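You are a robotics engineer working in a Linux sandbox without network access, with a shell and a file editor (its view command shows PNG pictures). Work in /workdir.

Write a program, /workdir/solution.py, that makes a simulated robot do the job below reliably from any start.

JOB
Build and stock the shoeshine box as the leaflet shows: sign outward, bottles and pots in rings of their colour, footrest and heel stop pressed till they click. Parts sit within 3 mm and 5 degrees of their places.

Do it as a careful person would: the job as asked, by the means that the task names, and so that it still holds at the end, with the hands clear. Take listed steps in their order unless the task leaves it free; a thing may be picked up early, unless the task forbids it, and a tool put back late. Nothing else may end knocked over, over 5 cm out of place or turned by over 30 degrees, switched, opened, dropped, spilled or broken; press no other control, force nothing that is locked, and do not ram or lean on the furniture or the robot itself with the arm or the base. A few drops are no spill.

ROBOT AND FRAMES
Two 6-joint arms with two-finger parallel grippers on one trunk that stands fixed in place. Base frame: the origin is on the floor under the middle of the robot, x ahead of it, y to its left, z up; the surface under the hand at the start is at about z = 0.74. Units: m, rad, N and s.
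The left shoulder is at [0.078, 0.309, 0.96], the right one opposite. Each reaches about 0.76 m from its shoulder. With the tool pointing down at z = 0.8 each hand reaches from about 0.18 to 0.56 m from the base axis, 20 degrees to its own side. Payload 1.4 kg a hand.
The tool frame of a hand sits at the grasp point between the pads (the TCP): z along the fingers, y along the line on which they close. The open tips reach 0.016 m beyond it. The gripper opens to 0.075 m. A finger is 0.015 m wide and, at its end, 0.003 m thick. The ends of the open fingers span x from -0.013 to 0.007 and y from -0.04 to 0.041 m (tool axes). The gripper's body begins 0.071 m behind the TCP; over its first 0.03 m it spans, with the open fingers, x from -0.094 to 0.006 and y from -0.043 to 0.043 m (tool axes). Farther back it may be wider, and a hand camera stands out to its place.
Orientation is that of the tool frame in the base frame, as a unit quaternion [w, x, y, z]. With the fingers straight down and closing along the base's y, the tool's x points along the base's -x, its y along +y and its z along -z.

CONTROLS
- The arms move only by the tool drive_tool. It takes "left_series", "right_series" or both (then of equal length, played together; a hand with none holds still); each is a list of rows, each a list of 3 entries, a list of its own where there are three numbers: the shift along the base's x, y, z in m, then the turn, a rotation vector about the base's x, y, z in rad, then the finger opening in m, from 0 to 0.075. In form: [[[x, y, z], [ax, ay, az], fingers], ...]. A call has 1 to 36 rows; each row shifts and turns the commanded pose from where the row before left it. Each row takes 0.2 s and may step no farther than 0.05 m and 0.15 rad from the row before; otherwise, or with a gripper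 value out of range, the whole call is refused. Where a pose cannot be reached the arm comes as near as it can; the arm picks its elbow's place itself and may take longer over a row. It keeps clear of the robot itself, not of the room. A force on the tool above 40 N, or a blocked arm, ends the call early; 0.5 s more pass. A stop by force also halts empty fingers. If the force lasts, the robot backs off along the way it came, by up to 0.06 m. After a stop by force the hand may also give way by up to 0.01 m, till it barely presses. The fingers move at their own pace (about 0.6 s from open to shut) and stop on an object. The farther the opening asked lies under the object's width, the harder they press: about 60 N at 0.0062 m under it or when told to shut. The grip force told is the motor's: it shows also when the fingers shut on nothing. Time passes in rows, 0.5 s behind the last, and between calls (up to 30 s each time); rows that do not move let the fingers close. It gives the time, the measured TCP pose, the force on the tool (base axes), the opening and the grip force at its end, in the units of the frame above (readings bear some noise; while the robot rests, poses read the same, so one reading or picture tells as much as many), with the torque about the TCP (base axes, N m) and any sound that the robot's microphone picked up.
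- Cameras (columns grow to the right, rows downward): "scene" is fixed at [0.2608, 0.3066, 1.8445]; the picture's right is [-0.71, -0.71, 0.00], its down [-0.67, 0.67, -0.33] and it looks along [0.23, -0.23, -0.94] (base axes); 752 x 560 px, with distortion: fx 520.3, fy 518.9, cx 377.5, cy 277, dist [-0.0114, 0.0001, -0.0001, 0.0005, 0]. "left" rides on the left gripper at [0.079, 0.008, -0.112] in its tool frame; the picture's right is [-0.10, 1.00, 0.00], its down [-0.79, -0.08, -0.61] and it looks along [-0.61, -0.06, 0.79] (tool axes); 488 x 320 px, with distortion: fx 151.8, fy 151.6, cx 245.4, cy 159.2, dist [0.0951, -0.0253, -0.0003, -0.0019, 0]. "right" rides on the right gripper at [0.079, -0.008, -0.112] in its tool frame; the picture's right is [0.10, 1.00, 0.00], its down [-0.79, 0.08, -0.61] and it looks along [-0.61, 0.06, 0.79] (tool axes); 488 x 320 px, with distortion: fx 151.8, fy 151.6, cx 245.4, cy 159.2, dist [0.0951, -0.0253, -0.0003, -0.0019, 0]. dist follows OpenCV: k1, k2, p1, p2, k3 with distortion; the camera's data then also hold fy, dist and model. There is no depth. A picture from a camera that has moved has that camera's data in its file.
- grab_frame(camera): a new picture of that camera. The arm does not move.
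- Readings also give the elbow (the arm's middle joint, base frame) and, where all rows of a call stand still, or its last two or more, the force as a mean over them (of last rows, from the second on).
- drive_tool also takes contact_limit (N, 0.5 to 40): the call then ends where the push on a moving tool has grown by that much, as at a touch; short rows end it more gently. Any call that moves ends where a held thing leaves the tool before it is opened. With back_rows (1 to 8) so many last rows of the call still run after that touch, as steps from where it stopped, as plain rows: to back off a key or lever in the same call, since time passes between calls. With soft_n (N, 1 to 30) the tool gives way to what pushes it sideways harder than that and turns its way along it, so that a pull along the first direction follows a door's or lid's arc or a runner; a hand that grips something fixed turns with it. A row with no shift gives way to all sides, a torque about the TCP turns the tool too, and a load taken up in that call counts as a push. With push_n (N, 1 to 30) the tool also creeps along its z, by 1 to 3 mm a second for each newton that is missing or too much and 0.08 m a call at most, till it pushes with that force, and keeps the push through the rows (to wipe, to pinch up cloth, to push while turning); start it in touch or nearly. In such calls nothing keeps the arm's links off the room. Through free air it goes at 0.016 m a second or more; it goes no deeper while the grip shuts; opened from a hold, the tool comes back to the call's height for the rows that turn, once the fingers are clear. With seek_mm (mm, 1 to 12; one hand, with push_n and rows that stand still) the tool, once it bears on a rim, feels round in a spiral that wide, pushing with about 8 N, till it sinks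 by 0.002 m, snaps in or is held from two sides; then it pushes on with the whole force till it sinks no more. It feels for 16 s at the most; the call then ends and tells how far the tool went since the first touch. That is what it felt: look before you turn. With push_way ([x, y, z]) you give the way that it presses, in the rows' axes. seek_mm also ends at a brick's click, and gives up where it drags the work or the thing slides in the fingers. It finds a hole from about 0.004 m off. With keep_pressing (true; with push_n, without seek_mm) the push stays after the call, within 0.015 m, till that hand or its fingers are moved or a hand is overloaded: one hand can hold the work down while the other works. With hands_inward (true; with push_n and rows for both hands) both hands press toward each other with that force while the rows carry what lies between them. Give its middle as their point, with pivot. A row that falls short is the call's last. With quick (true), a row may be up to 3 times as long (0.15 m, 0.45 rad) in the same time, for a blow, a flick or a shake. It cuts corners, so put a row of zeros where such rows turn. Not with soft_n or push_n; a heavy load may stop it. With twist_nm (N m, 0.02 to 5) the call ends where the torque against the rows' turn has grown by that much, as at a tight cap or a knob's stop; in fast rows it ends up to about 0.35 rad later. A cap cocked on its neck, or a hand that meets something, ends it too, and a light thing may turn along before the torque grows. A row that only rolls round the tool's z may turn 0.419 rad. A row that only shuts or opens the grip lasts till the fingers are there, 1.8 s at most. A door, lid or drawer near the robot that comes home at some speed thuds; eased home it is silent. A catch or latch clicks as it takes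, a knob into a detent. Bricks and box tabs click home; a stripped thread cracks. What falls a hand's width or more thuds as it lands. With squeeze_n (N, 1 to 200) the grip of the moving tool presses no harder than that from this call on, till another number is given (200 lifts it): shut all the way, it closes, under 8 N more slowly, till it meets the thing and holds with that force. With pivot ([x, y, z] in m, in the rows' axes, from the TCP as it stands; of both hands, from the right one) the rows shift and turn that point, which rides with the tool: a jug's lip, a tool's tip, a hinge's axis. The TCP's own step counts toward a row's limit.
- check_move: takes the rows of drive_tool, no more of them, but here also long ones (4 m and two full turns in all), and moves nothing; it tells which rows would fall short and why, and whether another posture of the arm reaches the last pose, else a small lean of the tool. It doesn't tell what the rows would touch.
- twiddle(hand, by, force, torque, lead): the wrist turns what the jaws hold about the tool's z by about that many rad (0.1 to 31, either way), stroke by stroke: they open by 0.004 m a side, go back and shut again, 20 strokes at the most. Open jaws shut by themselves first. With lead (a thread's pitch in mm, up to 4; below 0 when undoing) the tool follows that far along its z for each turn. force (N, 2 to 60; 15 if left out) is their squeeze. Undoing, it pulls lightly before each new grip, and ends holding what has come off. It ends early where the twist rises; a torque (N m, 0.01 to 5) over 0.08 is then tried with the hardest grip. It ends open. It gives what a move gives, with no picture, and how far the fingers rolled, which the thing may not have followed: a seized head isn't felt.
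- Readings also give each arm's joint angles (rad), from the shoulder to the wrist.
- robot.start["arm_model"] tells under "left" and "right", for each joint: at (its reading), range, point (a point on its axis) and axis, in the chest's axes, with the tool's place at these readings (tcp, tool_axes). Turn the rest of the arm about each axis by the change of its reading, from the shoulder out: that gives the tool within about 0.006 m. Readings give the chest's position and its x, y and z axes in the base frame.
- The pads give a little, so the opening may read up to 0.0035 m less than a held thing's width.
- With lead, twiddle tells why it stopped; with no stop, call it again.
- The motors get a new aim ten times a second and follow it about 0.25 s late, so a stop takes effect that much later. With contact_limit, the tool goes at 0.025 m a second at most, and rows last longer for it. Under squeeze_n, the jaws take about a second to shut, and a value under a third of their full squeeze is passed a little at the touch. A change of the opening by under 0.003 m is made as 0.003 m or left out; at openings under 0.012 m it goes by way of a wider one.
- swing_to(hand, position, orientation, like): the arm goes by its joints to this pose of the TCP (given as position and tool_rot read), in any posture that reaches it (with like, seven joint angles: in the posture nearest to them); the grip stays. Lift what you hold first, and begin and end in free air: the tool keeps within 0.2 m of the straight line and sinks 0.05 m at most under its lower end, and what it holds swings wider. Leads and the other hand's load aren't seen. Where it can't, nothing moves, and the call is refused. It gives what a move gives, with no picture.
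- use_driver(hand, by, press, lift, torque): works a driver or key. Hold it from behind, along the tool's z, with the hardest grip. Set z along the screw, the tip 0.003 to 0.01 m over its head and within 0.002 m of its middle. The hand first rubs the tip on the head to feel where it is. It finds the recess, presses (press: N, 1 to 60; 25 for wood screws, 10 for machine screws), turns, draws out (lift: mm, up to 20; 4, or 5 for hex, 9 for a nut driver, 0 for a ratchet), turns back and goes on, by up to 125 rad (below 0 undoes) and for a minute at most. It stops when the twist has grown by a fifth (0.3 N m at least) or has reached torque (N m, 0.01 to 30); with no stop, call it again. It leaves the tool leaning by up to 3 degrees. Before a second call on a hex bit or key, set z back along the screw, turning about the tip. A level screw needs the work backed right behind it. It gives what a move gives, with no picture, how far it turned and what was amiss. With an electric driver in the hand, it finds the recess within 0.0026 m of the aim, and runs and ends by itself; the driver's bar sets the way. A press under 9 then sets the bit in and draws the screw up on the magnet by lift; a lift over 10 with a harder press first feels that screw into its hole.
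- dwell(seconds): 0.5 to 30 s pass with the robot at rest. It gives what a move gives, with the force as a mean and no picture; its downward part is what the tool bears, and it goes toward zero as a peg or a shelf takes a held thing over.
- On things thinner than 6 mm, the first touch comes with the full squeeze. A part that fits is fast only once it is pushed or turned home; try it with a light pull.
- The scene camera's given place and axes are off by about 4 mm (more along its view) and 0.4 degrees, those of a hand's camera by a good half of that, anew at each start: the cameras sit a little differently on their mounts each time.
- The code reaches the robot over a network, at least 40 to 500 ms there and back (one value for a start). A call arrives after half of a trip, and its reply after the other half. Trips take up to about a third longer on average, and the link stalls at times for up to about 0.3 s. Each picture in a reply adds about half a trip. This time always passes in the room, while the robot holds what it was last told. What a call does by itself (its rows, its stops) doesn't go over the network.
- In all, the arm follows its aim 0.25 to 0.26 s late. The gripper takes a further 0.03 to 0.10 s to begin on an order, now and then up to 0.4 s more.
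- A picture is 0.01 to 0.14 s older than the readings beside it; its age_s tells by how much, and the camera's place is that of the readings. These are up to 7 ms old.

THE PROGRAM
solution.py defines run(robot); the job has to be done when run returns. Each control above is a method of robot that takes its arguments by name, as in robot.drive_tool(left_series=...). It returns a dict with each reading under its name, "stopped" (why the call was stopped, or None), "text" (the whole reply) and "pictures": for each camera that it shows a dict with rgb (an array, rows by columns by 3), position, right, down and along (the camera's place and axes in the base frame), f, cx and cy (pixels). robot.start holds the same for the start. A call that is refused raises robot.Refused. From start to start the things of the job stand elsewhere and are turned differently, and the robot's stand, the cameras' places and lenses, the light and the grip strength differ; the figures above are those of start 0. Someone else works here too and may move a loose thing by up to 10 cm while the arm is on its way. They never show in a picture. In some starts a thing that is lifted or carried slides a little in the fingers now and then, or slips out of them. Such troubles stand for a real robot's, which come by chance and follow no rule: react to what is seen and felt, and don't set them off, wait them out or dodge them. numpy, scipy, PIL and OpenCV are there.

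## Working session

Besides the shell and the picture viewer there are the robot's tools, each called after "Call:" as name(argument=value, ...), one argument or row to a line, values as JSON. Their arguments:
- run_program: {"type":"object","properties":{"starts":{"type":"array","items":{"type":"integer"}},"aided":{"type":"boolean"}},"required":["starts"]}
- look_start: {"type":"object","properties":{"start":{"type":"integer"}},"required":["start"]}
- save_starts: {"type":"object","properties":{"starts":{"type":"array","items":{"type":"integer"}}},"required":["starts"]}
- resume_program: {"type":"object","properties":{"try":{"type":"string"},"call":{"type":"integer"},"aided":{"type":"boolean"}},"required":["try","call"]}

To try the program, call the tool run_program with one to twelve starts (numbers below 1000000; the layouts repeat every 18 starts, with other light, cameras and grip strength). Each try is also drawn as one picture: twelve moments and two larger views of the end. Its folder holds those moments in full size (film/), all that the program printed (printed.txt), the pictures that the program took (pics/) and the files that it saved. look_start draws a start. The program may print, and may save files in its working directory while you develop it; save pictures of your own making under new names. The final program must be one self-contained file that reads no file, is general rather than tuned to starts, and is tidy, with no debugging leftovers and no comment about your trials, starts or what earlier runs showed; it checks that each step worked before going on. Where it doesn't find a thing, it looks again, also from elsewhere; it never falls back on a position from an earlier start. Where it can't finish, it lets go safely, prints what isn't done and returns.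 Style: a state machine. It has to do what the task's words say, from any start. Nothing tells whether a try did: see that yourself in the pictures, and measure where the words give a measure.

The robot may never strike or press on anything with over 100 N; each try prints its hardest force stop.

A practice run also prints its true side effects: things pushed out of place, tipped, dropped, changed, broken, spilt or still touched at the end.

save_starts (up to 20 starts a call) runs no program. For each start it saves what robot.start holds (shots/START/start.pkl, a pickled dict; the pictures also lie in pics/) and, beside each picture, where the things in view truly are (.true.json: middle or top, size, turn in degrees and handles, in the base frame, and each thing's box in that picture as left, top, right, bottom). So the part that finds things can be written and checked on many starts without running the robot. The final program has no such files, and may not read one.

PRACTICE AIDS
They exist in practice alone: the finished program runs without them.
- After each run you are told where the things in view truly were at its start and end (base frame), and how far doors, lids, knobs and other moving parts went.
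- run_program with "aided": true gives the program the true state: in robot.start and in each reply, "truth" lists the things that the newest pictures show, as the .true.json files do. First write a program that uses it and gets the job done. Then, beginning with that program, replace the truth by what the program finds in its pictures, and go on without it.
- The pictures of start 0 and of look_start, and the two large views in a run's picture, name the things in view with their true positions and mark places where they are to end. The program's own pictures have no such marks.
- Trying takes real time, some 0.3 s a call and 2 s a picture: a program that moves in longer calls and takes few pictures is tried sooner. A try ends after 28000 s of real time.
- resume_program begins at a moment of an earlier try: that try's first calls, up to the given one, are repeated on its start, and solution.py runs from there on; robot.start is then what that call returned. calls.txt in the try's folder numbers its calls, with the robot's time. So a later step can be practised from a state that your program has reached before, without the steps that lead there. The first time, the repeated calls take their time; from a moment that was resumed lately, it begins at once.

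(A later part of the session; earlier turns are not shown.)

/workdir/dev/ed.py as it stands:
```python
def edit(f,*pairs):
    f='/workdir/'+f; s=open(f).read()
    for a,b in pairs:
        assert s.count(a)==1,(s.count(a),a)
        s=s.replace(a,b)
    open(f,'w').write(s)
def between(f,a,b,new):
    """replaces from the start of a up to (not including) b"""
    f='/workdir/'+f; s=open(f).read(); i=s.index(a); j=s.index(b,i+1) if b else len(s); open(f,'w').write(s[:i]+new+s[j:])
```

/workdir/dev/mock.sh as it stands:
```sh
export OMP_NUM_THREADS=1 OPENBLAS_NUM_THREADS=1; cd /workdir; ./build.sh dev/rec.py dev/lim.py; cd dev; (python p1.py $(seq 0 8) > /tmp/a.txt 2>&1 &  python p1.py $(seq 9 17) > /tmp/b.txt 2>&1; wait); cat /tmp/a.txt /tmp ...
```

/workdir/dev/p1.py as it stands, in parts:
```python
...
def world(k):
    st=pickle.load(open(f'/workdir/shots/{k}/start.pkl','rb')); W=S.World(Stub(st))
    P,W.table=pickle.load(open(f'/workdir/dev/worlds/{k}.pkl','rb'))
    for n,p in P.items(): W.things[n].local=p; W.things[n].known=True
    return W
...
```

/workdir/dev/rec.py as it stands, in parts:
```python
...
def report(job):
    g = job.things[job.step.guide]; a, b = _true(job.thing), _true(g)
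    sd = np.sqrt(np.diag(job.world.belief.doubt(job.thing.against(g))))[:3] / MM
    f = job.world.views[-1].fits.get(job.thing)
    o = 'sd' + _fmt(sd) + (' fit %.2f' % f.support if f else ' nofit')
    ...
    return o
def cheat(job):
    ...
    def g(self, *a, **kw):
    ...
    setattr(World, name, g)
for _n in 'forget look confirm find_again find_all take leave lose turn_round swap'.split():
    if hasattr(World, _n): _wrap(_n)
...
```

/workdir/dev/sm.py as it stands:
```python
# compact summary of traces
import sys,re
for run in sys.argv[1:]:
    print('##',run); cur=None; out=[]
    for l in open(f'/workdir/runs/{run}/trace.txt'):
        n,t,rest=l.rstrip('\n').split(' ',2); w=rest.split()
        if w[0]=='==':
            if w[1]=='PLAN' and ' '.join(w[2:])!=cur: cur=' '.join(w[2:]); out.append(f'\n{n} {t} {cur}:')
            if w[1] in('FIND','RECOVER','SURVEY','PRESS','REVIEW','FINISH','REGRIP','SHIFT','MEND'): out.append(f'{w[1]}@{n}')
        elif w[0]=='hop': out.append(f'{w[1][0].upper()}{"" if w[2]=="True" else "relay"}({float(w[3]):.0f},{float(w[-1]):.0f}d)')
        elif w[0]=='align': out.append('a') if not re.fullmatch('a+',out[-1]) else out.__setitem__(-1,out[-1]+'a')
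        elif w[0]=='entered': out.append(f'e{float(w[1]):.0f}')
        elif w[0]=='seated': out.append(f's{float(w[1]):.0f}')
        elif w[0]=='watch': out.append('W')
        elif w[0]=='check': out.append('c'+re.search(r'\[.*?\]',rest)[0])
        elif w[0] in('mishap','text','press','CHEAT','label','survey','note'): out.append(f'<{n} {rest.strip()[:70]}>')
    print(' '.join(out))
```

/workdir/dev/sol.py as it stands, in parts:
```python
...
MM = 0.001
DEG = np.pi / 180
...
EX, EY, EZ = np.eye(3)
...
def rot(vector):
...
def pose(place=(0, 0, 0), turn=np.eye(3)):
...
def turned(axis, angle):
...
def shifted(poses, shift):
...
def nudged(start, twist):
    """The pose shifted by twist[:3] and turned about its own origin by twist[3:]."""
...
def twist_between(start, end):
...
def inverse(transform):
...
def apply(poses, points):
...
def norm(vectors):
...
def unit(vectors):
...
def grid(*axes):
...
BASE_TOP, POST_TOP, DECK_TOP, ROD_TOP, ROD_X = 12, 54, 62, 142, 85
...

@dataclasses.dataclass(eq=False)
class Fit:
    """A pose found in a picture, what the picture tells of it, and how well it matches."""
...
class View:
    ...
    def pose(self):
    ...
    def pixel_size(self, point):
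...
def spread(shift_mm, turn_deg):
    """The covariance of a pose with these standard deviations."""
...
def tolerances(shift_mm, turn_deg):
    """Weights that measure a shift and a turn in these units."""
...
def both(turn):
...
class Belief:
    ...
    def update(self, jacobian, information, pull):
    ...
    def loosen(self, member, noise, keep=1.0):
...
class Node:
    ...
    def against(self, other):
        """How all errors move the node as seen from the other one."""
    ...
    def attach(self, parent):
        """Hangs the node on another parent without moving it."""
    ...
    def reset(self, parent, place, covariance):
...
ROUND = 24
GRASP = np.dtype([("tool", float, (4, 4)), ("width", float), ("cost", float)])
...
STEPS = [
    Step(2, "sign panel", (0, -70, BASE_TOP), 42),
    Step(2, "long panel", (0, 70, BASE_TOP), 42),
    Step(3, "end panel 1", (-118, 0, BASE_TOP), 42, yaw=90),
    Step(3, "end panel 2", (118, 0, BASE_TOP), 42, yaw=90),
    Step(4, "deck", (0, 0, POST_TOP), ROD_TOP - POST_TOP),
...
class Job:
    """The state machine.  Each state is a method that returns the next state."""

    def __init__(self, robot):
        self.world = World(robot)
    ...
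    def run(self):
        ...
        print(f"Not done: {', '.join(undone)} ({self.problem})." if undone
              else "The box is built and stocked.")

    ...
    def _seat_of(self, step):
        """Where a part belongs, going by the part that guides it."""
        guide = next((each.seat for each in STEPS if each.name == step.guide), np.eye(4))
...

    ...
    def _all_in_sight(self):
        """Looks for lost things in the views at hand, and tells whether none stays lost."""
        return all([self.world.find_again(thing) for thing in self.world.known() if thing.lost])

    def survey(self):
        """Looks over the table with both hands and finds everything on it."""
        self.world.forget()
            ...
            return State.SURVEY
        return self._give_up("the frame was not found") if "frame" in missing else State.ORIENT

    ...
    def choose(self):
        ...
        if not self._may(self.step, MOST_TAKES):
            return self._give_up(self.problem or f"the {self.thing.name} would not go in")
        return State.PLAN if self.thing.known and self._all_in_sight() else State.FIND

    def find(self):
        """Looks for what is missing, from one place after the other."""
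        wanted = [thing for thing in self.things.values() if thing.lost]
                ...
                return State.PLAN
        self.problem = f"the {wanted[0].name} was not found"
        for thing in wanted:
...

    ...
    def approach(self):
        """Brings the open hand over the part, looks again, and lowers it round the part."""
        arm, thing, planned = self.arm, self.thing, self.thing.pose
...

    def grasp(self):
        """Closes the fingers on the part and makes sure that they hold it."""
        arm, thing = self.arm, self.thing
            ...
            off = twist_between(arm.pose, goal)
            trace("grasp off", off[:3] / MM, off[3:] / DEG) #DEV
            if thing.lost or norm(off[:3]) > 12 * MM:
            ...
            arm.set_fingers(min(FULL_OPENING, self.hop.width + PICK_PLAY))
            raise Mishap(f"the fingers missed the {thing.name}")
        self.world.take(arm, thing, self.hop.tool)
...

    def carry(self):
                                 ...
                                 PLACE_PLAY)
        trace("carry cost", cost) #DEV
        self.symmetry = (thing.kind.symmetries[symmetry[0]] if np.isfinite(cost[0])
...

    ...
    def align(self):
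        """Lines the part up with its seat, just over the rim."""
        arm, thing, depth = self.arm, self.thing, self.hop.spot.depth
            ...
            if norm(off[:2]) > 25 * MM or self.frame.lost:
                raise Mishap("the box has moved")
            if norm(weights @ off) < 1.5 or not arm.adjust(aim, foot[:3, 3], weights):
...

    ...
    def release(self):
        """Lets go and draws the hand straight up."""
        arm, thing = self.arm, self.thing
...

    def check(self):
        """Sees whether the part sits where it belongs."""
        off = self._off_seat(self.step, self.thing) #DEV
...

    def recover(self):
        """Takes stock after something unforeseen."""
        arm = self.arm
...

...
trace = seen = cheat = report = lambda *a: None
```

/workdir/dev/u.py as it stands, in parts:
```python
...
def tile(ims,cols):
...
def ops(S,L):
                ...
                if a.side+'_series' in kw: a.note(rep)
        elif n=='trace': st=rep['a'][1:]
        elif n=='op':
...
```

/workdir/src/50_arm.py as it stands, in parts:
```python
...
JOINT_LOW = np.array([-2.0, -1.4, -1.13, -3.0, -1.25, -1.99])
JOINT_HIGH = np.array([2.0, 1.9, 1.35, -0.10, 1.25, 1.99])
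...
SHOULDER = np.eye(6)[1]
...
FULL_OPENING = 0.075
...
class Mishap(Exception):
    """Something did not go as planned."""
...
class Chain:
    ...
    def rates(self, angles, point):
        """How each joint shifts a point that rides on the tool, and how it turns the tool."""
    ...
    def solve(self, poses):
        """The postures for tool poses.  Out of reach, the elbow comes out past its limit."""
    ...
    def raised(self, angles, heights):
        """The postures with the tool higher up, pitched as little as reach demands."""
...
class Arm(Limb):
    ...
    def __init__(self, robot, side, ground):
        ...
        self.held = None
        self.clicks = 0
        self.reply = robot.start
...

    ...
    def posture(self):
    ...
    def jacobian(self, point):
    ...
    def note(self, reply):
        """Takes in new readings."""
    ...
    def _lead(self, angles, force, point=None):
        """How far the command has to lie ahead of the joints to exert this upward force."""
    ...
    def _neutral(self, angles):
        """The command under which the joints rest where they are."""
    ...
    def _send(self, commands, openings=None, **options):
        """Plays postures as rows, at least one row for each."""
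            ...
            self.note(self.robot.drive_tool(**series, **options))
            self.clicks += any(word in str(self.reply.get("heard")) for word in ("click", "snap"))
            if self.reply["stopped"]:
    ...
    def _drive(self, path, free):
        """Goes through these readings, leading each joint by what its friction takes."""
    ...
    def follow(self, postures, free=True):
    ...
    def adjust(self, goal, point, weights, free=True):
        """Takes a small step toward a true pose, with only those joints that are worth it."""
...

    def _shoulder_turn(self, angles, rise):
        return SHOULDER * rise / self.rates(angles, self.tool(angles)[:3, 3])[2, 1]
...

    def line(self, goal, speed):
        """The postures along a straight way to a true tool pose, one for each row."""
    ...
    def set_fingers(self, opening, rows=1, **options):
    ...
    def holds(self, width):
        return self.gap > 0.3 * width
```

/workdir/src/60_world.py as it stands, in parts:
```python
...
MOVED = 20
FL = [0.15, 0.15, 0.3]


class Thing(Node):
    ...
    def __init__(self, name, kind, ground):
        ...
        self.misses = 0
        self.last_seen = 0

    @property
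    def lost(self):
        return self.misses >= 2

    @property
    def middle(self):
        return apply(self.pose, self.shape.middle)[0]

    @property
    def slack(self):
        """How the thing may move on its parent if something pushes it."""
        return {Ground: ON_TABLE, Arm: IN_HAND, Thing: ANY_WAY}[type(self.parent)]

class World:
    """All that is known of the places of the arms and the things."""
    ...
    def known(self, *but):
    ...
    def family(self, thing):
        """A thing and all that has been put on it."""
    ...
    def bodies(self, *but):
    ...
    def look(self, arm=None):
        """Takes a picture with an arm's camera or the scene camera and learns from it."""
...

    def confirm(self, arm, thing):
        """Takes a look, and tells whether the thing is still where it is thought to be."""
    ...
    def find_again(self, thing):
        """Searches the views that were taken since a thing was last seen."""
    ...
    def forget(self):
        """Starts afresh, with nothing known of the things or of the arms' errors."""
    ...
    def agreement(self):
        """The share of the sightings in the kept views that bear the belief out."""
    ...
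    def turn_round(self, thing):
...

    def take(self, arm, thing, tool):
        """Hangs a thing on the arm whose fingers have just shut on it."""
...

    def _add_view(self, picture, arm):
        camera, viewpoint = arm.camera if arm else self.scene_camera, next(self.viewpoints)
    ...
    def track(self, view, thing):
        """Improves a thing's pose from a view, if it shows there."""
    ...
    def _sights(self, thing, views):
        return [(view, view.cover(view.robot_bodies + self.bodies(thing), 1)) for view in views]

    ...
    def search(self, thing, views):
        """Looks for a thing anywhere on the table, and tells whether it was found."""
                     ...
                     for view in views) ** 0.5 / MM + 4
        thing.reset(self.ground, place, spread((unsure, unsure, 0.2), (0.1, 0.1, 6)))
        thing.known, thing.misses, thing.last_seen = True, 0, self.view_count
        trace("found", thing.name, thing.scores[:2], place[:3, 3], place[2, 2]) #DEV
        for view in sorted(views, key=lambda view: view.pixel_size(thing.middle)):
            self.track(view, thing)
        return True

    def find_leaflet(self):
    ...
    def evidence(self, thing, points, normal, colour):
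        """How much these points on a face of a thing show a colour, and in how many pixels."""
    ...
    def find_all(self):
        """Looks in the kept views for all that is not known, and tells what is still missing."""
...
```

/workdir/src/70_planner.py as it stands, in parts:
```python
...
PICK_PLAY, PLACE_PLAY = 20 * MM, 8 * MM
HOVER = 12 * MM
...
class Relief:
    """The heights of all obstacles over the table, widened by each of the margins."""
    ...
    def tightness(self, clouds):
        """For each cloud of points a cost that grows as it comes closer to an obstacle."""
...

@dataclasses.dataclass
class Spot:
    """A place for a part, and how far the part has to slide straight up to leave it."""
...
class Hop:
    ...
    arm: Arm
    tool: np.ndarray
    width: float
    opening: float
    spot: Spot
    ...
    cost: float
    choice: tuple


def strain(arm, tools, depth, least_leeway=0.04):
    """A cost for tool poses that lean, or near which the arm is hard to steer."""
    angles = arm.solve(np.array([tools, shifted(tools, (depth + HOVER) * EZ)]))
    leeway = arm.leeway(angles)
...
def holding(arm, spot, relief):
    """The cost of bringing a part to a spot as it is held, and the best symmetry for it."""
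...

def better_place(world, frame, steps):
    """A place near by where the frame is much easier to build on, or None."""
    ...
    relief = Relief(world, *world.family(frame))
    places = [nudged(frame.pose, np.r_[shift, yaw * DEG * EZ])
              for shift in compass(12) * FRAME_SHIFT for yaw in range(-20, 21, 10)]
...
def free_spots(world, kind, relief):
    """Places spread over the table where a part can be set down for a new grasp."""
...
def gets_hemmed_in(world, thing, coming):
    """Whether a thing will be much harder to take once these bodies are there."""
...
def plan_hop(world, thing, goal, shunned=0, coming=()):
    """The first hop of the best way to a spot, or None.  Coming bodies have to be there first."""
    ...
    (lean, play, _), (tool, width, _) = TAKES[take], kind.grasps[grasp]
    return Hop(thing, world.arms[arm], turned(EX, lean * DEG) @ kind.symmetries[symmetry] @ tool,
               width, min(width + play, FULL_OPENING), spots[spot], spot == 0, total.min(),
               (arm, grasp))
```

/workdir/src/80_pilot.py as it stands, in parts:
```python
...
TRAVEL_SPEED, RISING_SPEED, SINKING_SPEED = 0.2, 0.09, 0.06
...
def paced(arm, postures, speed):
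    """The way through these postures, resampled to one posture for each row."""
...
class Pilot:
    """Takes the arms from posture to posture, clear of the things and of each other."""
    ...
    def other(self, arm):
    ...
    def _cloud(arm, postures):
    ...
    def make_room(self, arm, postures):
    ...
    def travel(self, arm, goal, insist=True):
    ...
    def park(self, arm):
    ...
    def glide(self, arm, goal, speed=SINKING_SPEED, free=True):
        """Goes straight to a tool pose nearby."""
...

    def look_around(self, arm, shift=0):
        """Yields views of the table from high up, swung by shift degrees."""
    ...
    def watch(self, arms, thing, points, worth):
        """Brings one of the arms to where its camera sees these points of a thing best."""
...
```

```bash
cd /workdir && cat > src/90_job.py <<'EOF'


# ----------------------------------------------------------------------- state machine

State = enum.Enum("State", "SURVEY ORIENT CHOOSE FIND PREPARE PLAN APPROACH GRASP DRAG CARRY ALIGN "
                           "ENTER LOWER PRESS SET_ASIDE RELEASE CHECK RECOVER REVIEW FINISH END")
FRONT_LABEL = grid(np.linspace(-13, 13, 14), [-84], np.linspace(3, BASE_TOP - 3, 3)) * MM
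SEAT_TOLERANCE = np.array([3 * MM, 5 * DEG])
AIM_HEIGHT, PANEL_LEAD = 6 * MM, 12 * MM
CLICK_FORCES = (14, 22, 30, 35, 39)


class Job:
    """The state machine.  Each state is a method that returns the next state."""

    def __init__(self, robot):
        self.world = World(robot)
        self.pilot = Pilot(self.world)
        self.things = self.world.things
        self.frame = self.things["frame"]
        self.placed, self.clicked = {}, set()
        self.tries = collections.Counter()
        self.shunned = {}
        self.step = self.hop = self.thing = self.arm = self.watcher = None
        self.problem = ""

    def run(self):
        state = State.SURVEY
        while state is not State.END:
            trace("==", state.name, self.thing and self.thing.name) #DEV
            try:
                state = getattr(self, state.name.lower())()
            except (Mishap, self.world.robot.Refused) as mishap:
                self.problem = str(mishap)
                trace("mishap", self.problem) #DEV
                state = State.RECOVER if self._may(60, "recover") else State.END
        undone = ", ".join(step.name for step in self._open_steps())
        print(f"Not done: {undone} ({self.problem})." if undone
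              else "The box is built and stocked.")

    def _may(self, most, *what):
        """Counts a try, and tells whether it is within the limit."""
        self.tries[what] += 1
        return self.tries[what] <= most

    def _give_up(self, problem):
        self.problem = problem
        return State.FINISH

    def _open_steps(self):
        return [step for step in STEPS if step not in self.placed]

    def _due_steps(self):
        """The open steps of the leaflet's first unfinished picture."""
        steps = self._open_steps()
        return [step for step in steps if step.number == steps[0].number]

    def _parts_for(self, step):
        parts = [thing for thing in self.things.values()
                 if thing.kind is self.things[step.name].kind and thing not in self.placed.values()]
        return [part for part in parts if part.known and self._has_entered(step, part)] or parts

    def _seat_of(self, step):
        """Where a part belongs, going by the part that guides it."""
        guide = next((each for each in self.placed if each.name == step.guide), None)
        frame = self.placed[guide].pose @ inverse(guide.seat) if guide else self.frame.pose
        return Spot(frame @ step.seat, step.depth * MM)

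    def _misfit(self, step, part):
        """How far a part is off its seat, as a share of what is allowed."""
        twist = twist_between(part.pose, part.nearest(self._seat_of(step).pose))
        return (norm(twist.reshape(2, 3)) / SEAT_TOLERANCE).max()

    def _has_entered(self, step, part):
        seat, corners = self._seat_of(step), part.shape.corners
        offsets = apply(part.pose, corners) - apply(part.nearest(seat.pose), corners)
        return norm(offsets[:, :2]).max() < 15 * MM and offsets[:, 2].max() < seat.depth - 2 * MM

    def _target(self):
        return self._seat_of(self.step) if self.hop.final else self.hop.spot

    def _goal(self):
        return self.thing.nearest(self._target().pose)

    def _tool_over(self, height):
        """The tool pose that holds the part this high over its goal."""
        return shifted(self._goal(), height * EZ) @ inverse(self.thing.local)

    def _height(self, points=None):
        """How far the highest of these points of the part still has to go down."""
        points = self.thing.shape.corners if points is None else points
        return (apply(self.thing.pose, points) - apply(self._goal(), points))[:, 2].max()

    def _all_in_sight(self):
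        """Looks for lost things in the views at hand, and tells whether none stays lost."""
        return all([self.world.find_again(thing) for thing in self.world.known() if thing.lost])

    def _begin(self, hop):
        self.hop, self.thing, self.arm = hop, hop.thing, hop.arm
        shunned = self.shunned.setdefault(hop.thing, np.zeros((2, len(hop.thing.kind.grasps))))
        shunned[hop.choice] += 1
        trace("hop", hop.arm.side, hop.final, hop.cost, hop.thing.name, hop.tool[:3, 3] / MM, np.arctan2(-hop.tool[2, 0], -hop.tool[2, 2]) / DEG) #DEV
        return State.APPROACH

    def survey(self):
        """Looks over the table with both hands and finds everything on it."""
        self.world.forget()
        self.pilot.park(self.world.arms[0])
        for arm in reversed(self.world.arms):
            list(self.pilot.look_around(arm, 6 * self.tries["survey",]))
        self.world.look()
        missing = self.world.find_all()
        trace("survey", missing, self.world.agreement()) #DEV
        if self._may(2, "survey") and (missing or self.world.agreement() < 0.9):
            return State.SURVEY
        return self._give_up("the frame was not found") if "frame" in missing else State.ORIENT

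    def orient(self):
        """Looks for the FRONT label on the frame's near side."""
        frame, world = self.frame, self.world
        if frame.pose[:3, 1] @ (frame.middle - world.arms[0].stand.pose[:3, 3]) < 0:
            world.turn_round(frame)
        label, outward = apply(frame.pose, FRONT_LABEL).mean(axis=0), -frame.pose[:3, 1]
        self.pilot.watch(world.arms, frame, FRONT_LABEL,
                         lambda eyes: (eyes - label) @ outward / norm(eyes - label) ** 2.5)
        share, pixels = world.evidence(frame, FRONT_LABEL, -EY, "label")
        trace("label", share, pixels) #DEV
        if share < 0.1:
            world.turn_round(frame)
        cheat(self) #DEV
        return State.CHOOSE

    def choose(self):
        """Goes on with the leaflet, once all that this takes is in sight."""
        if not self._open_steps():
            return State.REVIEW
        if not self._may(14, "choose", len(self.placed)):
            return State.FINISH
        found = all(part.known for step in self._due_steps() for part in self._parts_for(step))
        return State.PREPARE if found and self.frame.known and self._all_in_sight() else State.FIND

    def find(self):
        """Looks for what is missing, from one place after the other."""
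        needed = [self.frame] + [part for step in self._due_steps()
                                 for part in self._parts_for(step)]
        wanted = [thing for thing in self.things.values()
                  if thing.lost or not thing.known and thing in needed]
        arms = sorted(self.world.arms, key=lambda arm: arm is not self.arm)
        views = itertools.chain(map(self.world.look, [*arms, None]), *[
            self.pilot.look_around(arm, 5 * self.tries["search",]) for arm in arms])
        for _ in views:
            wanted = [thing for thing in wanted if not self.world.find_again(thing)]
            if not wanted:
                return State.CHOOSE
        self.problem = f"the {wanted[0].name} was not found"
        for thing in wanted:
            self.world.write_off(thing)
        in_vain = any(thing in needed for thing in wanted) and not self._may(2, "search")
        return State.FINISH if in_vain else State.CHOOSE

    def prepare(self):
        """Brings the frame within reach, and clears away parts that the box would hem in."""
        world, frame, steps = self.world, self.frame, self._open_steps()
        spot = better_place(world, frame, steps)
        hop = spot and plan_hop(world, frame, spot, self.shunned.get(frame, 0))
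        if hop and hop.final and self._may(4, "drag"):
            return self._begin(dataclasses.replace(hop, final=False))
        for step in steps[len(self._due_steps()):]:
            part = self.things[step.name]
            coming = [(self.things[each.name].shape.solids, self._seat_of(each).pose)
                      for each in steps if each.number < step.number]
            if (part.known and norm(part.middle - frame.middle) < 0.25
                    and gets_hemmed_in(world, part, coming)):
                hop = plan_hop(world, part, self._seat_of(step), self.shunned.get(part, 0), coming)
                if hop and self._may(3, "clear", part):
                    return self._begin(hop)
        return State.PLAN

    def plan(self):
        """Picks part, arm and grasp, and if need be a place to set the part down on the way."""
        for self.step in self._due_steps():
            hops = [plan_hop(self.world, part, self._seat_of(self.step), self.shunned.get(part, 0))
                    for part in self._parts_for(self.step)]
            if any(hops):
                return self._begin(min(filter(None, hops), key=lambda hop: hop.cost))
        return self._give_up(f"the {self.step.name} is out of reach")

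    def approach(self):
        """Brings the open hand over the part, looks again, and lowers it round the part."""
        arm, thing, planned = self.arm, self.thing, self.thing.pose
        grip = thing.pose @ self.hop.tool
        rise = max(thing.top - grip[2, 3], 0) + 40 * MM
        self.pilot.travel(arm, arm.raised(arm.solve(grip)[None], [rise])[0])
        arm.set_fingers(self.hop.opening)
        if not self.world.confirm(arm, thing) or not self._all_in_sight():
            return State.FIND
        if norm(twist_between(planned, thing.pose) * (1, 1, 1, 0.05, 0.05, 0.05)) > 10 * MM:
            return State.CHOOSE
        grip = arm.solve(thing.pose @ self.hop.tool)
        way = arm.raised(np.tile(grip, (9, 1)), np.r_[np.linspace(rise - 5 * MM, 10 * MM, 8), 0])
        self.pilot.make_room(arm, way)
        arm.follow(np.vstack([way[0], paced(arm, way[:-1], SINKING_SPEED),
                              paced(arm, way[-2:], SINKING_SPEED / 2)]))
        return State.GRASP

    def grasp(self):
        """Closes the fingers on the part and makes sure that they hold it."""
        arm, thing = self.arm, self.thing
        for _ in range(3):
            self.world.look(arm)
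            goal = thing.pose @ self.hop.tool
            off = twist_between(arm.pose, goal)
            trace("grasp off", off[:3] / MM, off[3:] / DEG) #DEV
            if thing.lost or norm(off[:3]) > 12 * MM:
                raise Mishap(f"the {thing.name} is not between the fingers")
            if norm(off[:3]) < 2 * MM or not arm.adjust(goal, goal[:3, 3], tolerances(1.2, 1.5)):
                break
        arm.set_fingers(0)
        trace("gap", arm.gap / MM, self.hop.width / MM) #DEV
        if not arm.holds(self.hop.width):
            arm.set_fingers(self.hop.opening)
            raise Mishap(f"the fingers missed the {thing.name}")
        self.world.take(arm, thing, self.hop.tool)
        arm.clicked, self.watcher = False, None
        return State.DRAG if thing is self.frame else State.CARRY

    def drag(self):
        """Slides the frame over the table, aiming farther by what the soft arm falls short."""
        beyond = np.zeros(6)
        for _ in range(4):
            self.pilot.glide(self.arm, nudged(self._tool_over(0), beyond), 0.025, free=False)
            self.world.look(self.arm)
            lack = twist_between(self.arm.pose, self._tool_over(0)) * (1, 1, 0, 0, 0, 1)
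            trace("note drag", lack[:2] / MM, lack[5] / DEG) #DEV
            if norm(tolerances(4, 2) @ lack) < 1:
                break
            beyond = np.clip(beyond + 0.8 * lack, *np.outer((-1, 1), np.repeat((0.025, 0.1), 3)))
        return State.RELEASE

    def carry(self):
        """Carries the part to just over its target, unless it is in its seat already."""
        arm, thing, target = self.arm, self.thing, self._target()
        first = self._may(1, "carry", self.hop)
        if first and self.hop.final and self._has_entered(self.step, thing):
            if not self.step.clicks:
                self.pilot.glide(arm, self._tool_over(6 * MM), 0.03, free=False)
                self._look_at_work()
            return State.LOWER
        cost, symmetry = holding(arm, target, Relief(self.world, thing))
        trace("carry cost", cost) #DEV
        if cost == np.inf or self.tries["carry", self.hop] > 4:
            return State.SET_ASIDE
        tool = shifted(target.pose, (target.depth + HOVER) * EZ) @ symmetry @ inverse(thing.local)
        self.watcher = None
        self.pilot.travel(arm, np.clip(arm.solve(tool), JOINT_LOW, JOINT_HIGH))
        self._look_at_work()
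        return State.ALIGN if self.hop.final else State.LOWER

    def _second_look(self, arms, points):
        """Has a hand look at points of the part from another side than the last view did."""
        target = apply(self.thing.pose, points).mean(axis=0)
        ray = unit(target - self.world.views[-1].pose[:3, 3])
        return self.pilot.watch(arms, self.thing, points, lambda eyes: norm(
            np.cross(unit(target - eyes), ray)) / (norm(target - eyes) + self.thing.shape.radius))

    def _look_at_work(self):
        if not self.arm.holds(self.hop.width):
            raise Mishap(f"the {self.thing.name} has left the fingers")
        for arm in filter(None, (self.watcher, self.arm)):
            self.world.look(arm)

    def _steer(self, aim, foot, weights, free):
        """Corrects the hand by sight till a point of the part is where the aim puts it."""
        arm = self.arm
        for _ in range(5 if free else 2):
            point = self.thing.pose @ pose(foot)
            off = twist_between(point, aim() @ inverse(arm.pose) @ point)
            trace("align" if free else "straighten", off[:3] / MM, off[3:] / DEG, norm(weights @ off), report(self)) #DEV
            if norm(off[:3]) > 30 * MM:
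                raise Mishap(f"the {self.thing.name} is far off its way")
            if norm(weights @ off) < 1.7 or not arm.adjust(aim(), point[:3, 3], weights, free):
                break
            self._look_at_work()

    def _foot(self):
        """The point of the part that goes in next.  A panel goes in end by end."""
        if "panel" not in self.thing.name:
            return np.zeros(3)
        eye = (inverse(self.thing.pose) @ self.arm.camera.pose)[:3, 3]
        near = np.sign(eye[0]) * self.thing.shape.corners[:, 0].max() * EX
        return near if self._height(near) > self._target().depth - 2.5 * MM else -near

    def _landing(self, foot):
        """The part's pose on the rim, seen from its seat, and how exact it has to be."""
        count = self.tries["landing", self.hop, foot[0]]
        probe = 0.8 * MM * np.sqrt(count) * rot(2.4 * count * EZ)[1]
        rim = (self._target().depth - MM) * EZ
        length = np.ptp(self.thing.shape.corners[:, :2], axis=0).max()
        if not foot.any():
            yaw = 20 if self.thing.kind.folds == ROUND else min(1.2 * MM / length / DEG, 1)
            return pose(rim + probe), tolerances((0.55, 0.55, 2.5), (0.9, 0.9, yaw))
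        second = self._height(-foot) < self._target().depth - 2.5 * MM
        probe[0] = -np.sign(foot[0]) * ((0.4 if second else 2) * MM + 0.5 * abs(probe[0]))
        lean = turned(EY, (-1 if second else 1) * PANEL_LEAD / (2 * foot[0]))
        play = MM / length / DEG
        return (pose(foot + rim + probe) @ lean @ pose(-foot),
                tolerances((0.7, 0.35, 2), (1, 3 * play, 1.5 * play)) if second
                else tolerances((1.0, 0.3, 2.5), (1, 2 * play, 2 * play)))

    def align(self):
        """Lines the part up with its seat, just over the rim."""
        arm, thing, foot = self.arm, self.thing, self._foot()
        if self.frame.lost:
            self.problem = "the box has moved"
            return State.SET_ASIDE
        if not self.watcher and (thing.kind.folds < ROUND or self.tries["landing", self.hop, 0]):
            helper, corners = self.pilot.other(arm), thing.shape.corners
            if self._second_look([helper], corners[corners[:, 2] < thing.shape.middle[2]]):
                self.watcher = helper
        landing, weights = self._landing(foot)
        weights = weights @ both(thing.pose[:3, :3].T) @ arm.after_nod(apply(thing.pose, foot)[0])
        self._steer(lambda: arm.lifted(self._goal() @ landing @ inverse(thing.local), AIM_HEIGHT,
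                                       apply(thing.local, foot)[0]), foot, weights, free=True)
        return State.ENTER

    def enter(self):
        """Lets the part down a little by the shoulder alone, and sees whether it goes in."""
        arm, foot, depth = self.arm, self._foot(), self._target().depth
        point = apply(self.thing.local, foot)[0]
        arm.nod(depth - self._height(foot) - 9 * MM, point)
        self._look_at_work()
        trace("entered", (depth - self._height(foot)) / MM, (depth - self._height()) / MM, report(self)) #DEV
        if depth - self._height() > min(3 * MM, depth / 2):
            return State.LOWER
        if not self._may(14, "landing", self.hop, foot[0]):
            self.problem = f"the {self.thing.name} would not go in"
            return State.SET_ASIDE
        if self._foot() @ foot >= 0:
            arm.nod(depth - self._height(foot) + AIM_HEIGHT - MM, point)
            self._look_at_work()
        return State.ALIGN

    def lower(self):
        """Slides the part down by a stage, having set it straight."""
        arm, origin = self.arm, np.zeros(3)
        height = self._height(origin)
        self._steer(lambda: self._tool_over(height), origin, tolerances((1.5, 1.5, 3), 1.0), False)
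        last = height < 15 * MM
        self.pilot.glide(arm, self._tool_over(-3 * MM if last else max(height - 30 * MM, 7 * MM)),
                         0.02 if last else 0.04, free=False)
        self._look_at_work()
        trace("seated", self._height() / MM, report(self)) #DEV
        if self.hop.final and self.step.clicks:
            return State.PRESS
        if last and self._height() < 2.5 * MM:
            return State.RELEASE
        if last or height - self._height(origin) < 5 * MM:
            if not self._may(2, "jam", self.hop, self.tries["carry", self.hop]):
                self.problem = f"the {self.thing.name} jams"
                return State.RELEASE if self._height(origin) < 6 * MM else State.CARRY
            arm.press(6, self.thing.middle)
            self._look_at_work()
            trace("note jam", self._height() / MM) #DEV
        return State.LOWER

    def press(self):
        """Presses harder and harder till the part clicks."""
        arm, point = self.arm, self.thing.middle
        for force in CLICK_FORCES:
            if not arm.clicked and force < arm.strength(point):
                arm.press(force, point)
                trace("press", force, arm.clicked, self._height() / MM) #DEV
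        return State.RELEASE

    def set_aside(self):
        """Picks a free place for a part that cannot go on as it is held."""
        relief = Relief(self.world, self.thing)
        options = [(holding(self.arm, spot, relief)[0], spot)
                   for spot in free_spots(self.world, self.thing.kind, relief)]
        cost, spot = min(options, key=lambda option: option[0], default=(np.inf, None))
        if cost == np.inf or not self._may(8, "set aside", self.thing):
            return self._give_up(f"there is no place to set the {self.thing.name} down")
        self.hop = dataclasses.replace(self.hop, spot=spot, final=False)
        return State.CARRY

    def release(self):
        """Lets go and draws the hand straight up."""
        arm, thing, goal = self.arm, self.thing, self._goal()
        if self.hop.final and arm.clicked:
            self.clicked.add(self.step)
        arm.set_fingers(widest_opening(arm, Relief(self.world, thing)), rows=3)
        self.world.leave(arm, self.frame if self.hop.final else self.world.ground)
        if not self.hop.final:
            self.world.pin(thing, goal, tolerances((100, 100, 0.1), (0.05, 0.05, 100)))
        rise = max(thing.top - arm.pose[2, 3], 0) + 35 * MM
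        way = arm.raised(np.tile(arm.posture, (8, 1)), np.linspace(0, rise, 8))
        arm.follow(paced(arm, way, SINKING_SPEED))
        self.world.confirm(arm, thing)
        return State.CHECK if self.hop.final else State.CHOOSE

    def check(self):
        """Sees whether the part sits where it belongs."""
        step, thing = self.step, self.thing
        limit = min(0.8 + 0.15 * self.tries["refit", step], 1.1)
        fit = self.world.views[-1].fits[thing]
        if not (fit and fit.sure) or self._misfit(step, thing) > limit:
            self._second_look(self.world.arms, thing.shape.skin)
        off = twist_between(thing.pose, self._goal()) #DEV
        trace("check", off[:3] / MM, off[3:] / DEG, report(self)) #DEV
        if thing.lost or self._misfit(step, thing) > limit:
            self.tries["refit", step] += 1
            self.problem = f"the {thing.name} does not sit right"
        elif step.clicks and step not in self.clicked:
            self.problem = f"the {thing.name} has not clicked"
        else:
            self.world.pin(thing, self._goal(), tolerances((1, 1, 0.4), 1))
            self.placed[step] = thing
        return State.CHOOSE

    def recover(self):
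        """Takes stock after something unforeseen."""
        arm = self.arm
        self.world.wait(1.5)
        if arm and arm.held:
            if arm.clicked or arm.opening > 0 or arm.held is self.frame:
                return State.RELEASE
            arm.set_fingers(0)
            if arm.holds(self.hop.width):
                return State.CARRY
            self.world.lose(arm)
        return State.CHOOSE if self.frame.known else State.SURVEY

    def review(self):
        """Looks the finished box over with both hands, and reopens what has come out of place."""
        if not self._may(2, "review"):
            return State.FINISH
        middle = self.frame.middle
        for arm in self.world.arms:
            self.pilot.park(self.pilot.other(arm))
            self.pilot.watch([arm], self.things["deck"], self.things["deck"].shape.skin,
                             lambda eyes: (eyes - middle)[:, 2] / (0.2 + norm(eyes - middle)) ** 2)
        trace("note review", [self._misfit(*pair) for pair in self.placed.items()]) #DEV
        self.placed = {step: part for step, part in self.placed.items()
                       if step.clicks or self._misfit(step, part) < 1.2}
        self.problem = "it has come out of place"
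        return State.CHOOSE if self._open_steps() else State.FINISH

    def finish(self):
        """Lets down what is still held, and takes both hands clear."""
        for arm in self.world.arms:
            if arm.held:
                self.pilot.let_down(arm)
                self.world.leave(arm, self.world.ground)
        for arm in sorted(self.world.arms, key=lambda arm: -arm.pose[2, 3]):
            self.pilot.park(arm)
        return State.END


def run(robot):
    Job(robot).run()
EOF
cat > /tmp/e5.py <<'EOF'
import sys; sys.path.insert(0,'/workdir/dev')
from ed import *
f='src/50_arm.py'
edit(f,('self.clicks = 0','self.clicked = False'),('self.clicks += any(','self.clicked |= any('),
('''        return self.gap > 0.3 * width''','''        return abs(self.gap - width) < min(5 * MM, 0.7 * width)'''))
between(f,'    def _shoulder_turn','    def line(','''    def _shoulder_turn(self, angles, rise, point):
        return SHOULDER * rise / self.rates(angles, apply(self.tool(angles), point)[0])[2, 1]

    def lifted(self, tool, rise, point):
        """The tool pose from which a nod brings the tool down to the given one."""
        angles = self.solve(tool)
        return self.tool(angles + self._shoulder_turn(angles, rise, point))

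    def after_nod(self, point):
        """Turns an error of pose into what is left of it after a nod to the right height."""
        nod = self.rates(self.posture, point)[:, 1]
        result = np.eye(6)
        result[:, 2] = -nod / nod[2]
        return result

    def nod(self, rise, point):
        """Raises or lowers a point on the tool by the shoulder alone, which keeps its aim best."""
        goal = self.angles + self._shoulder_turn(self.posture, rise, point)
        self._drive(np.linspace(self.angles, goal, int(abs(rise) / (5 * MM)) + 2)[1:], False)

    def strength(self, point):
        """The hardest press through a point that does not wind the wrist up too far."""
        return 0.4 / abs(self._lead(self.posture, 1.0, point)).max()

    def press(self, force, point):
        """Presses down through a point for a moment."""
        forces = np.r_[np.arange(4, force, 4), [force] * 3, np.arange(force, 0, -6), 0]
        self._send(self._neutral(self.angles)
                   + np.outer(-forces, self._lead(self.posture, 1.0, point)))

''')
f='src/60_world.py'
edit(f,('FL = [0.15, 0.15, 0.3]\n',''),('FL[0]','0.15'),('FL[1]','0.15'),('FL[2]','0.3'),
('''        self.last_seen = 0
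''','''        self.last_seen = 0
        self.home = self.pose
'''),
('''    @property
    def slack(self):''','''    @property
    def top(self):
        return apply(self.pose, self.shape.corners)[:, 2].max()

    def nearest(self, place):
        """Of the poses that look the same as this one, the nearest to the thing's own."""
        turn, fold = inverse(place) @ self.pose, 2 * np.pi / self.kind.folds
        yaw = np.arctan2(turn[1, 0] - turn[0, 1], turn[0, 0] + turn[1, 1])
        return place @ turned(EZ, yaw if self.kind.folds == ROUND else round(yaw / fold) * fold)

    @property
    def slack(self):'''),
('''    def confirm(self''','''    def wait(self, seconds):
        reply = self.robot.dwell(seconds=seconds)
        for arm in self.arms:
            arm.note(reply)

    def confirm(self'''),
('''        for view in sorted(views, key=lambda view: view.pixel_size(thing.middle)):
            self.track(view, thing)
''','''        for view in sorted(views, key=lambda view: view.pixel_size(thing.middle)):
            self.track(view, thing)
        thing.home = thing.pose
'''),
('''        thing.reset(self.ground, place, spread((unsure''','''        if thing.name == "frame" and thing.last_seen:
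            place = thing.nearest(place)
        thing.reset(self.ground, place, spread((unsure'''),
('self.bodies(thing), 1)) for view in views]','''self.bodies(*self.family(thing)), 1))
                for view in views]'''))
between(f,'    def take(self','    def _add_view','''    def pin(self, thing, place, weights):
        """Takes in that a thing has to lie at this place on its parent."""
        information = weights.T @ weights
        self.belief.update(thing.against(thing.parent), information,
                           information @ twist_between(thing.pose, place))

    def take(self, arm, thing, tool):
        """Hangs a thing on the arm whose fingers have just shut on it and squared it up."""
        lean = np.arcsin(tool[2, 1]) * (abs(tool[2, 1]) < 0.5)
        thing.local = thing.local @ turned(EX, lean * np.sign(tool[1, 1]))
        tool = turned(EX, -lean * np.sign(tool[1, 1])) @ tool
        self.belief.loosen(thing, spread((1.5, 1.5, 0.3), 1.5 + 0.3 * abs(lean) / DEG))
        off = twist_between(thing.pose @ tool, arm.pose)
        axes = both(arm.pose[:3, :3].T)[[1, 3, 5]]
        information = np.diag([0.5 * MM, 1.0 * DEG, 1.0 * DEG] ** np.array(-2.0))
        pads = arm.pose[:3, 3]
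        self.belief.update(axes @ (thing.jacobian(pads) - arm.jacobian(pads)), information,
                           information @ axes @ off)
        self.look(arm)
        thing.attach(arm)
        self.belief.loosen(thing, spread(0.3, 0.7))
        arm.held = thing

    def leave(self, arm, parent):
        thing, arm.held = arm.held, None
        thing.attach(parent)
        self.belief.loosen(thing, spread((0.7, 0.7, 1.5), 1.5))

    def write_off(self, thing):
        thing.known, thing.misses = False, 0

    def lose(self, arm):
        thing = arm.held
        self.leave(arm, self.ground)
        self.write_off(thing)
        thing.last_seen = self.view_count

''')
f='src/70_planner.py'
edit(f,('''@dataclasses.dataclass
class Hop''','''@dataclasses.dataclass(eq=False)
class Hop'''),('nudged(frame.pose, np.r_[shift','nudged(frame.home, np.r_[shift'),
('''def better_place''','''def widest_opening(arm, relief):
    """How far the fingers can open where they are."""
    openings = np.minimum(arm.gap + np.linspace(PICK_PLAY, PLACE_PLAY, 4) + MM, FULL_OPENING)
    return next((opening for opening in openings
                 if relief.tightness(arm.points(arm.posture[None], opening)) < 3), openings[-1])


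def better_place'''))
f='src/80_pilot.py'
edit(f,('''    def look_around''','''    def let_down(self, arm):
        """Lowers what the arm holds onto whatever lies under it, and opens the fingers."""
        relief = Relief(self.world, arm.held)
        drop = min(relief.depth(self._cloud(arm, arm.posture), 0).max(), 0)
        self.glide(arm, shifted(arm.pose, drop * EZ), free=False)
        arm.set_fingers(widest_opening(arm, relief), rows=3)

    def look_around'''))
EOF
python /tmp/e5.py
```

```text
(no output)
```

```bash
cd /workdir && cat > /tmp/e6.py <<'EOF'
import sys; sys.path.insert(0,'/workdir/dev')
from ed import *
f='src/60_world.py'
between(f,'    def take(self','        off = twist_between(thing.pose @ tool','''    def take(self, arm, thing, tool, lean):
        """Hangs a thing on the arm whose fingers have just shut on it and squared it up."""
        thing.local = thing.local @ turned(EX, lean * DEG)
        self.belief.loosen(thing, spread((1.5, 1.5, 0.3), 1.5 + 0.3 * abs(lean)))
''')
f='src/70_planner.py'
edit(f,('''    tool: np.ndarray
''','''    tool: np.ndarray
    lean: float
'''),('''    choice: tuple
''','''    choice: tuple

    @property
    def grip(self):
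        return self.thing.pose @ turned(EX, self.lean * DEG) @ self.tool
'''),
('''turned(EX, lean * DEG) @ kind.symmetries[symmetry] @ tool,
               width, min(width + play, FULL_OPENING), spots[spot], spot == 0, total.min(),
               (arm, grasp))''','''kind.symmetries[symmetry] @ tool, lean, width,
               min(width + play, FULL_OPENING), spots[spot], spot == 0, total.min(), (arm, grasp))'''))
f='src/90_job.py'
edit(f,('''        grip = thing.pose @ self.hop.tool
        rise = max(thing.top - grip[2, 3], 0) + 40 * MM
        self.pilot.travel(arm, arm.raised(arm.solve(grip)[None], [rise])[0])
''','''        rise = max(thing.top - self.hop.grip[2, 3], 0) + 40 * MM
        arm.opening = min(arm.opening, self.hop.opening)
        self.pilot.travel(arm, arm.raised(arm.solve(self.hop.grip)[None], [rise])[0])
'''),('grip = arm.solve(thing.pose @ self.hop.tool)','grip = arm.solve(self.hop.grip)'),('goal = thing.pose @ self.hop.tool','goal = self.hop.grip'),
('thing, self.hop.tool)','thing, self.hop.tool, self.hop.lean)'))
edit('dev/rec.py',("g = job.things[job.step.guide];","g = job.things[job.step.guide if job.hop.final else 'frame'];"),('turn_round swap','turn_round pin write_off'))
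edit('dev/u.py',("        elif n=='trace': st=","        elif n=='dwell':\n            for a in W.arms: a.note(rep)\n        elif n=='trace': st="))
open('/workdir/dev/lim.py','w').write("_T['limit']=2200\n")
open('/workdir/dev/sm.py','w').write(r'''# compact summary of traces
import sys,re,glob
args=sys.argv[1:]; short='-s' in args; args=[a for a in args if a!='-s']
for run in [r.split('/')[-1] for a in args for r in sorted(glob.glob(f'/workdir/runs/{a}' if '_' in a else f'/workdir/runs/{a}_*'))]:
    out=[]
    for l in open(f'/workdir/runs/{run}/trace.txt'):
        n,t,rest=l.rstrip('\n').split(' ',2); w=rest.split()
        if w[0]=='==':
            if w[1] in('FIND','SET_ASIDE','FINISH','PASS'): out.append(f'{w[1]}@{n}')
        elif w[0]=='hop': out.append(f'\n{n} {" ".join(rest.split("[")[0].split()[4:])}: {w[1][0].upper()}{"" if w[2]=="True" else "relay"}({float(w[3]):.0f},{float(w[-1]):.0f}d)')
        elif w[0]=='align': out.append('a') if not re.fullmatch('a+',out[-1]) else out.__setitem__(-1,out[-1]+'a')
        elif w[0]=='entered': out.append(f'e{float(w[1]):.0f}')
        elif w[0]=='seated': out.append(f's{float(w[1]):.0f}')
        elif w[0]=='watch': out.append('W')
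        elif w[0]=='check':
            a,b=[sum(float(x)**2 for x in g.split())**.5 for g in re.findall(r'\[(.*?)\]',rest)[:2]]; out.append('c%.1f/%.0f'%(a,b)+(' t'+w[-1] if w[-2]=='tilt' and w[-1]!='0' else ''))
        elif w[0]=='press': out.append(f'P{w[1]}{"!"*(w[2]=="True")}')
        elif w[0]=='text' and ('stopped' in rest or 'snap' in rest): pass
        elif w[0]=='label' and not 0.05<float(w[1])<0.2 or w[0]=='survey' and w[1]=='[]' and float(w[2])>.93: pass
        elif w[0]=='note' and w[1]=='review': out.append('review %.2f'%max(map(float,re.findall(r'[\d.]+',rest))))
        elif w[0] in('mishap','text','CHEAT','label','survey','note'): out.append(f'<{n} {re.sub("mishap |stopped in |text ","",rest.strip())[:60]}>')
    print('##',run,n,t,open(f'/workdir/runs/{run}/printed.txt').read().strip().replace('\n',' | ')[-230:])
    lines=' '.join(out).split('\n')
    if short: lines=[l for l in lines if re.search('<|@|relay|P[0-9]| t[3-9]| t[0-9][0-9]|c[3-9]|c2.[4-9]|c[0-9][0-9]|/[4-9]',l) or l.count(' e')>(4 if 'panel' in l else 2)]
    print('\n'.join(l[:330] for l in lines if l.strip()))
''')
EOF
python /tmp/e6.py; ./build.sh dev/rec.py dev/lim.py; python -m pyflakes solution.py 2>&1 | head; python -c "import solution"
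```

```text
python3.13: No module named pyflakes
```

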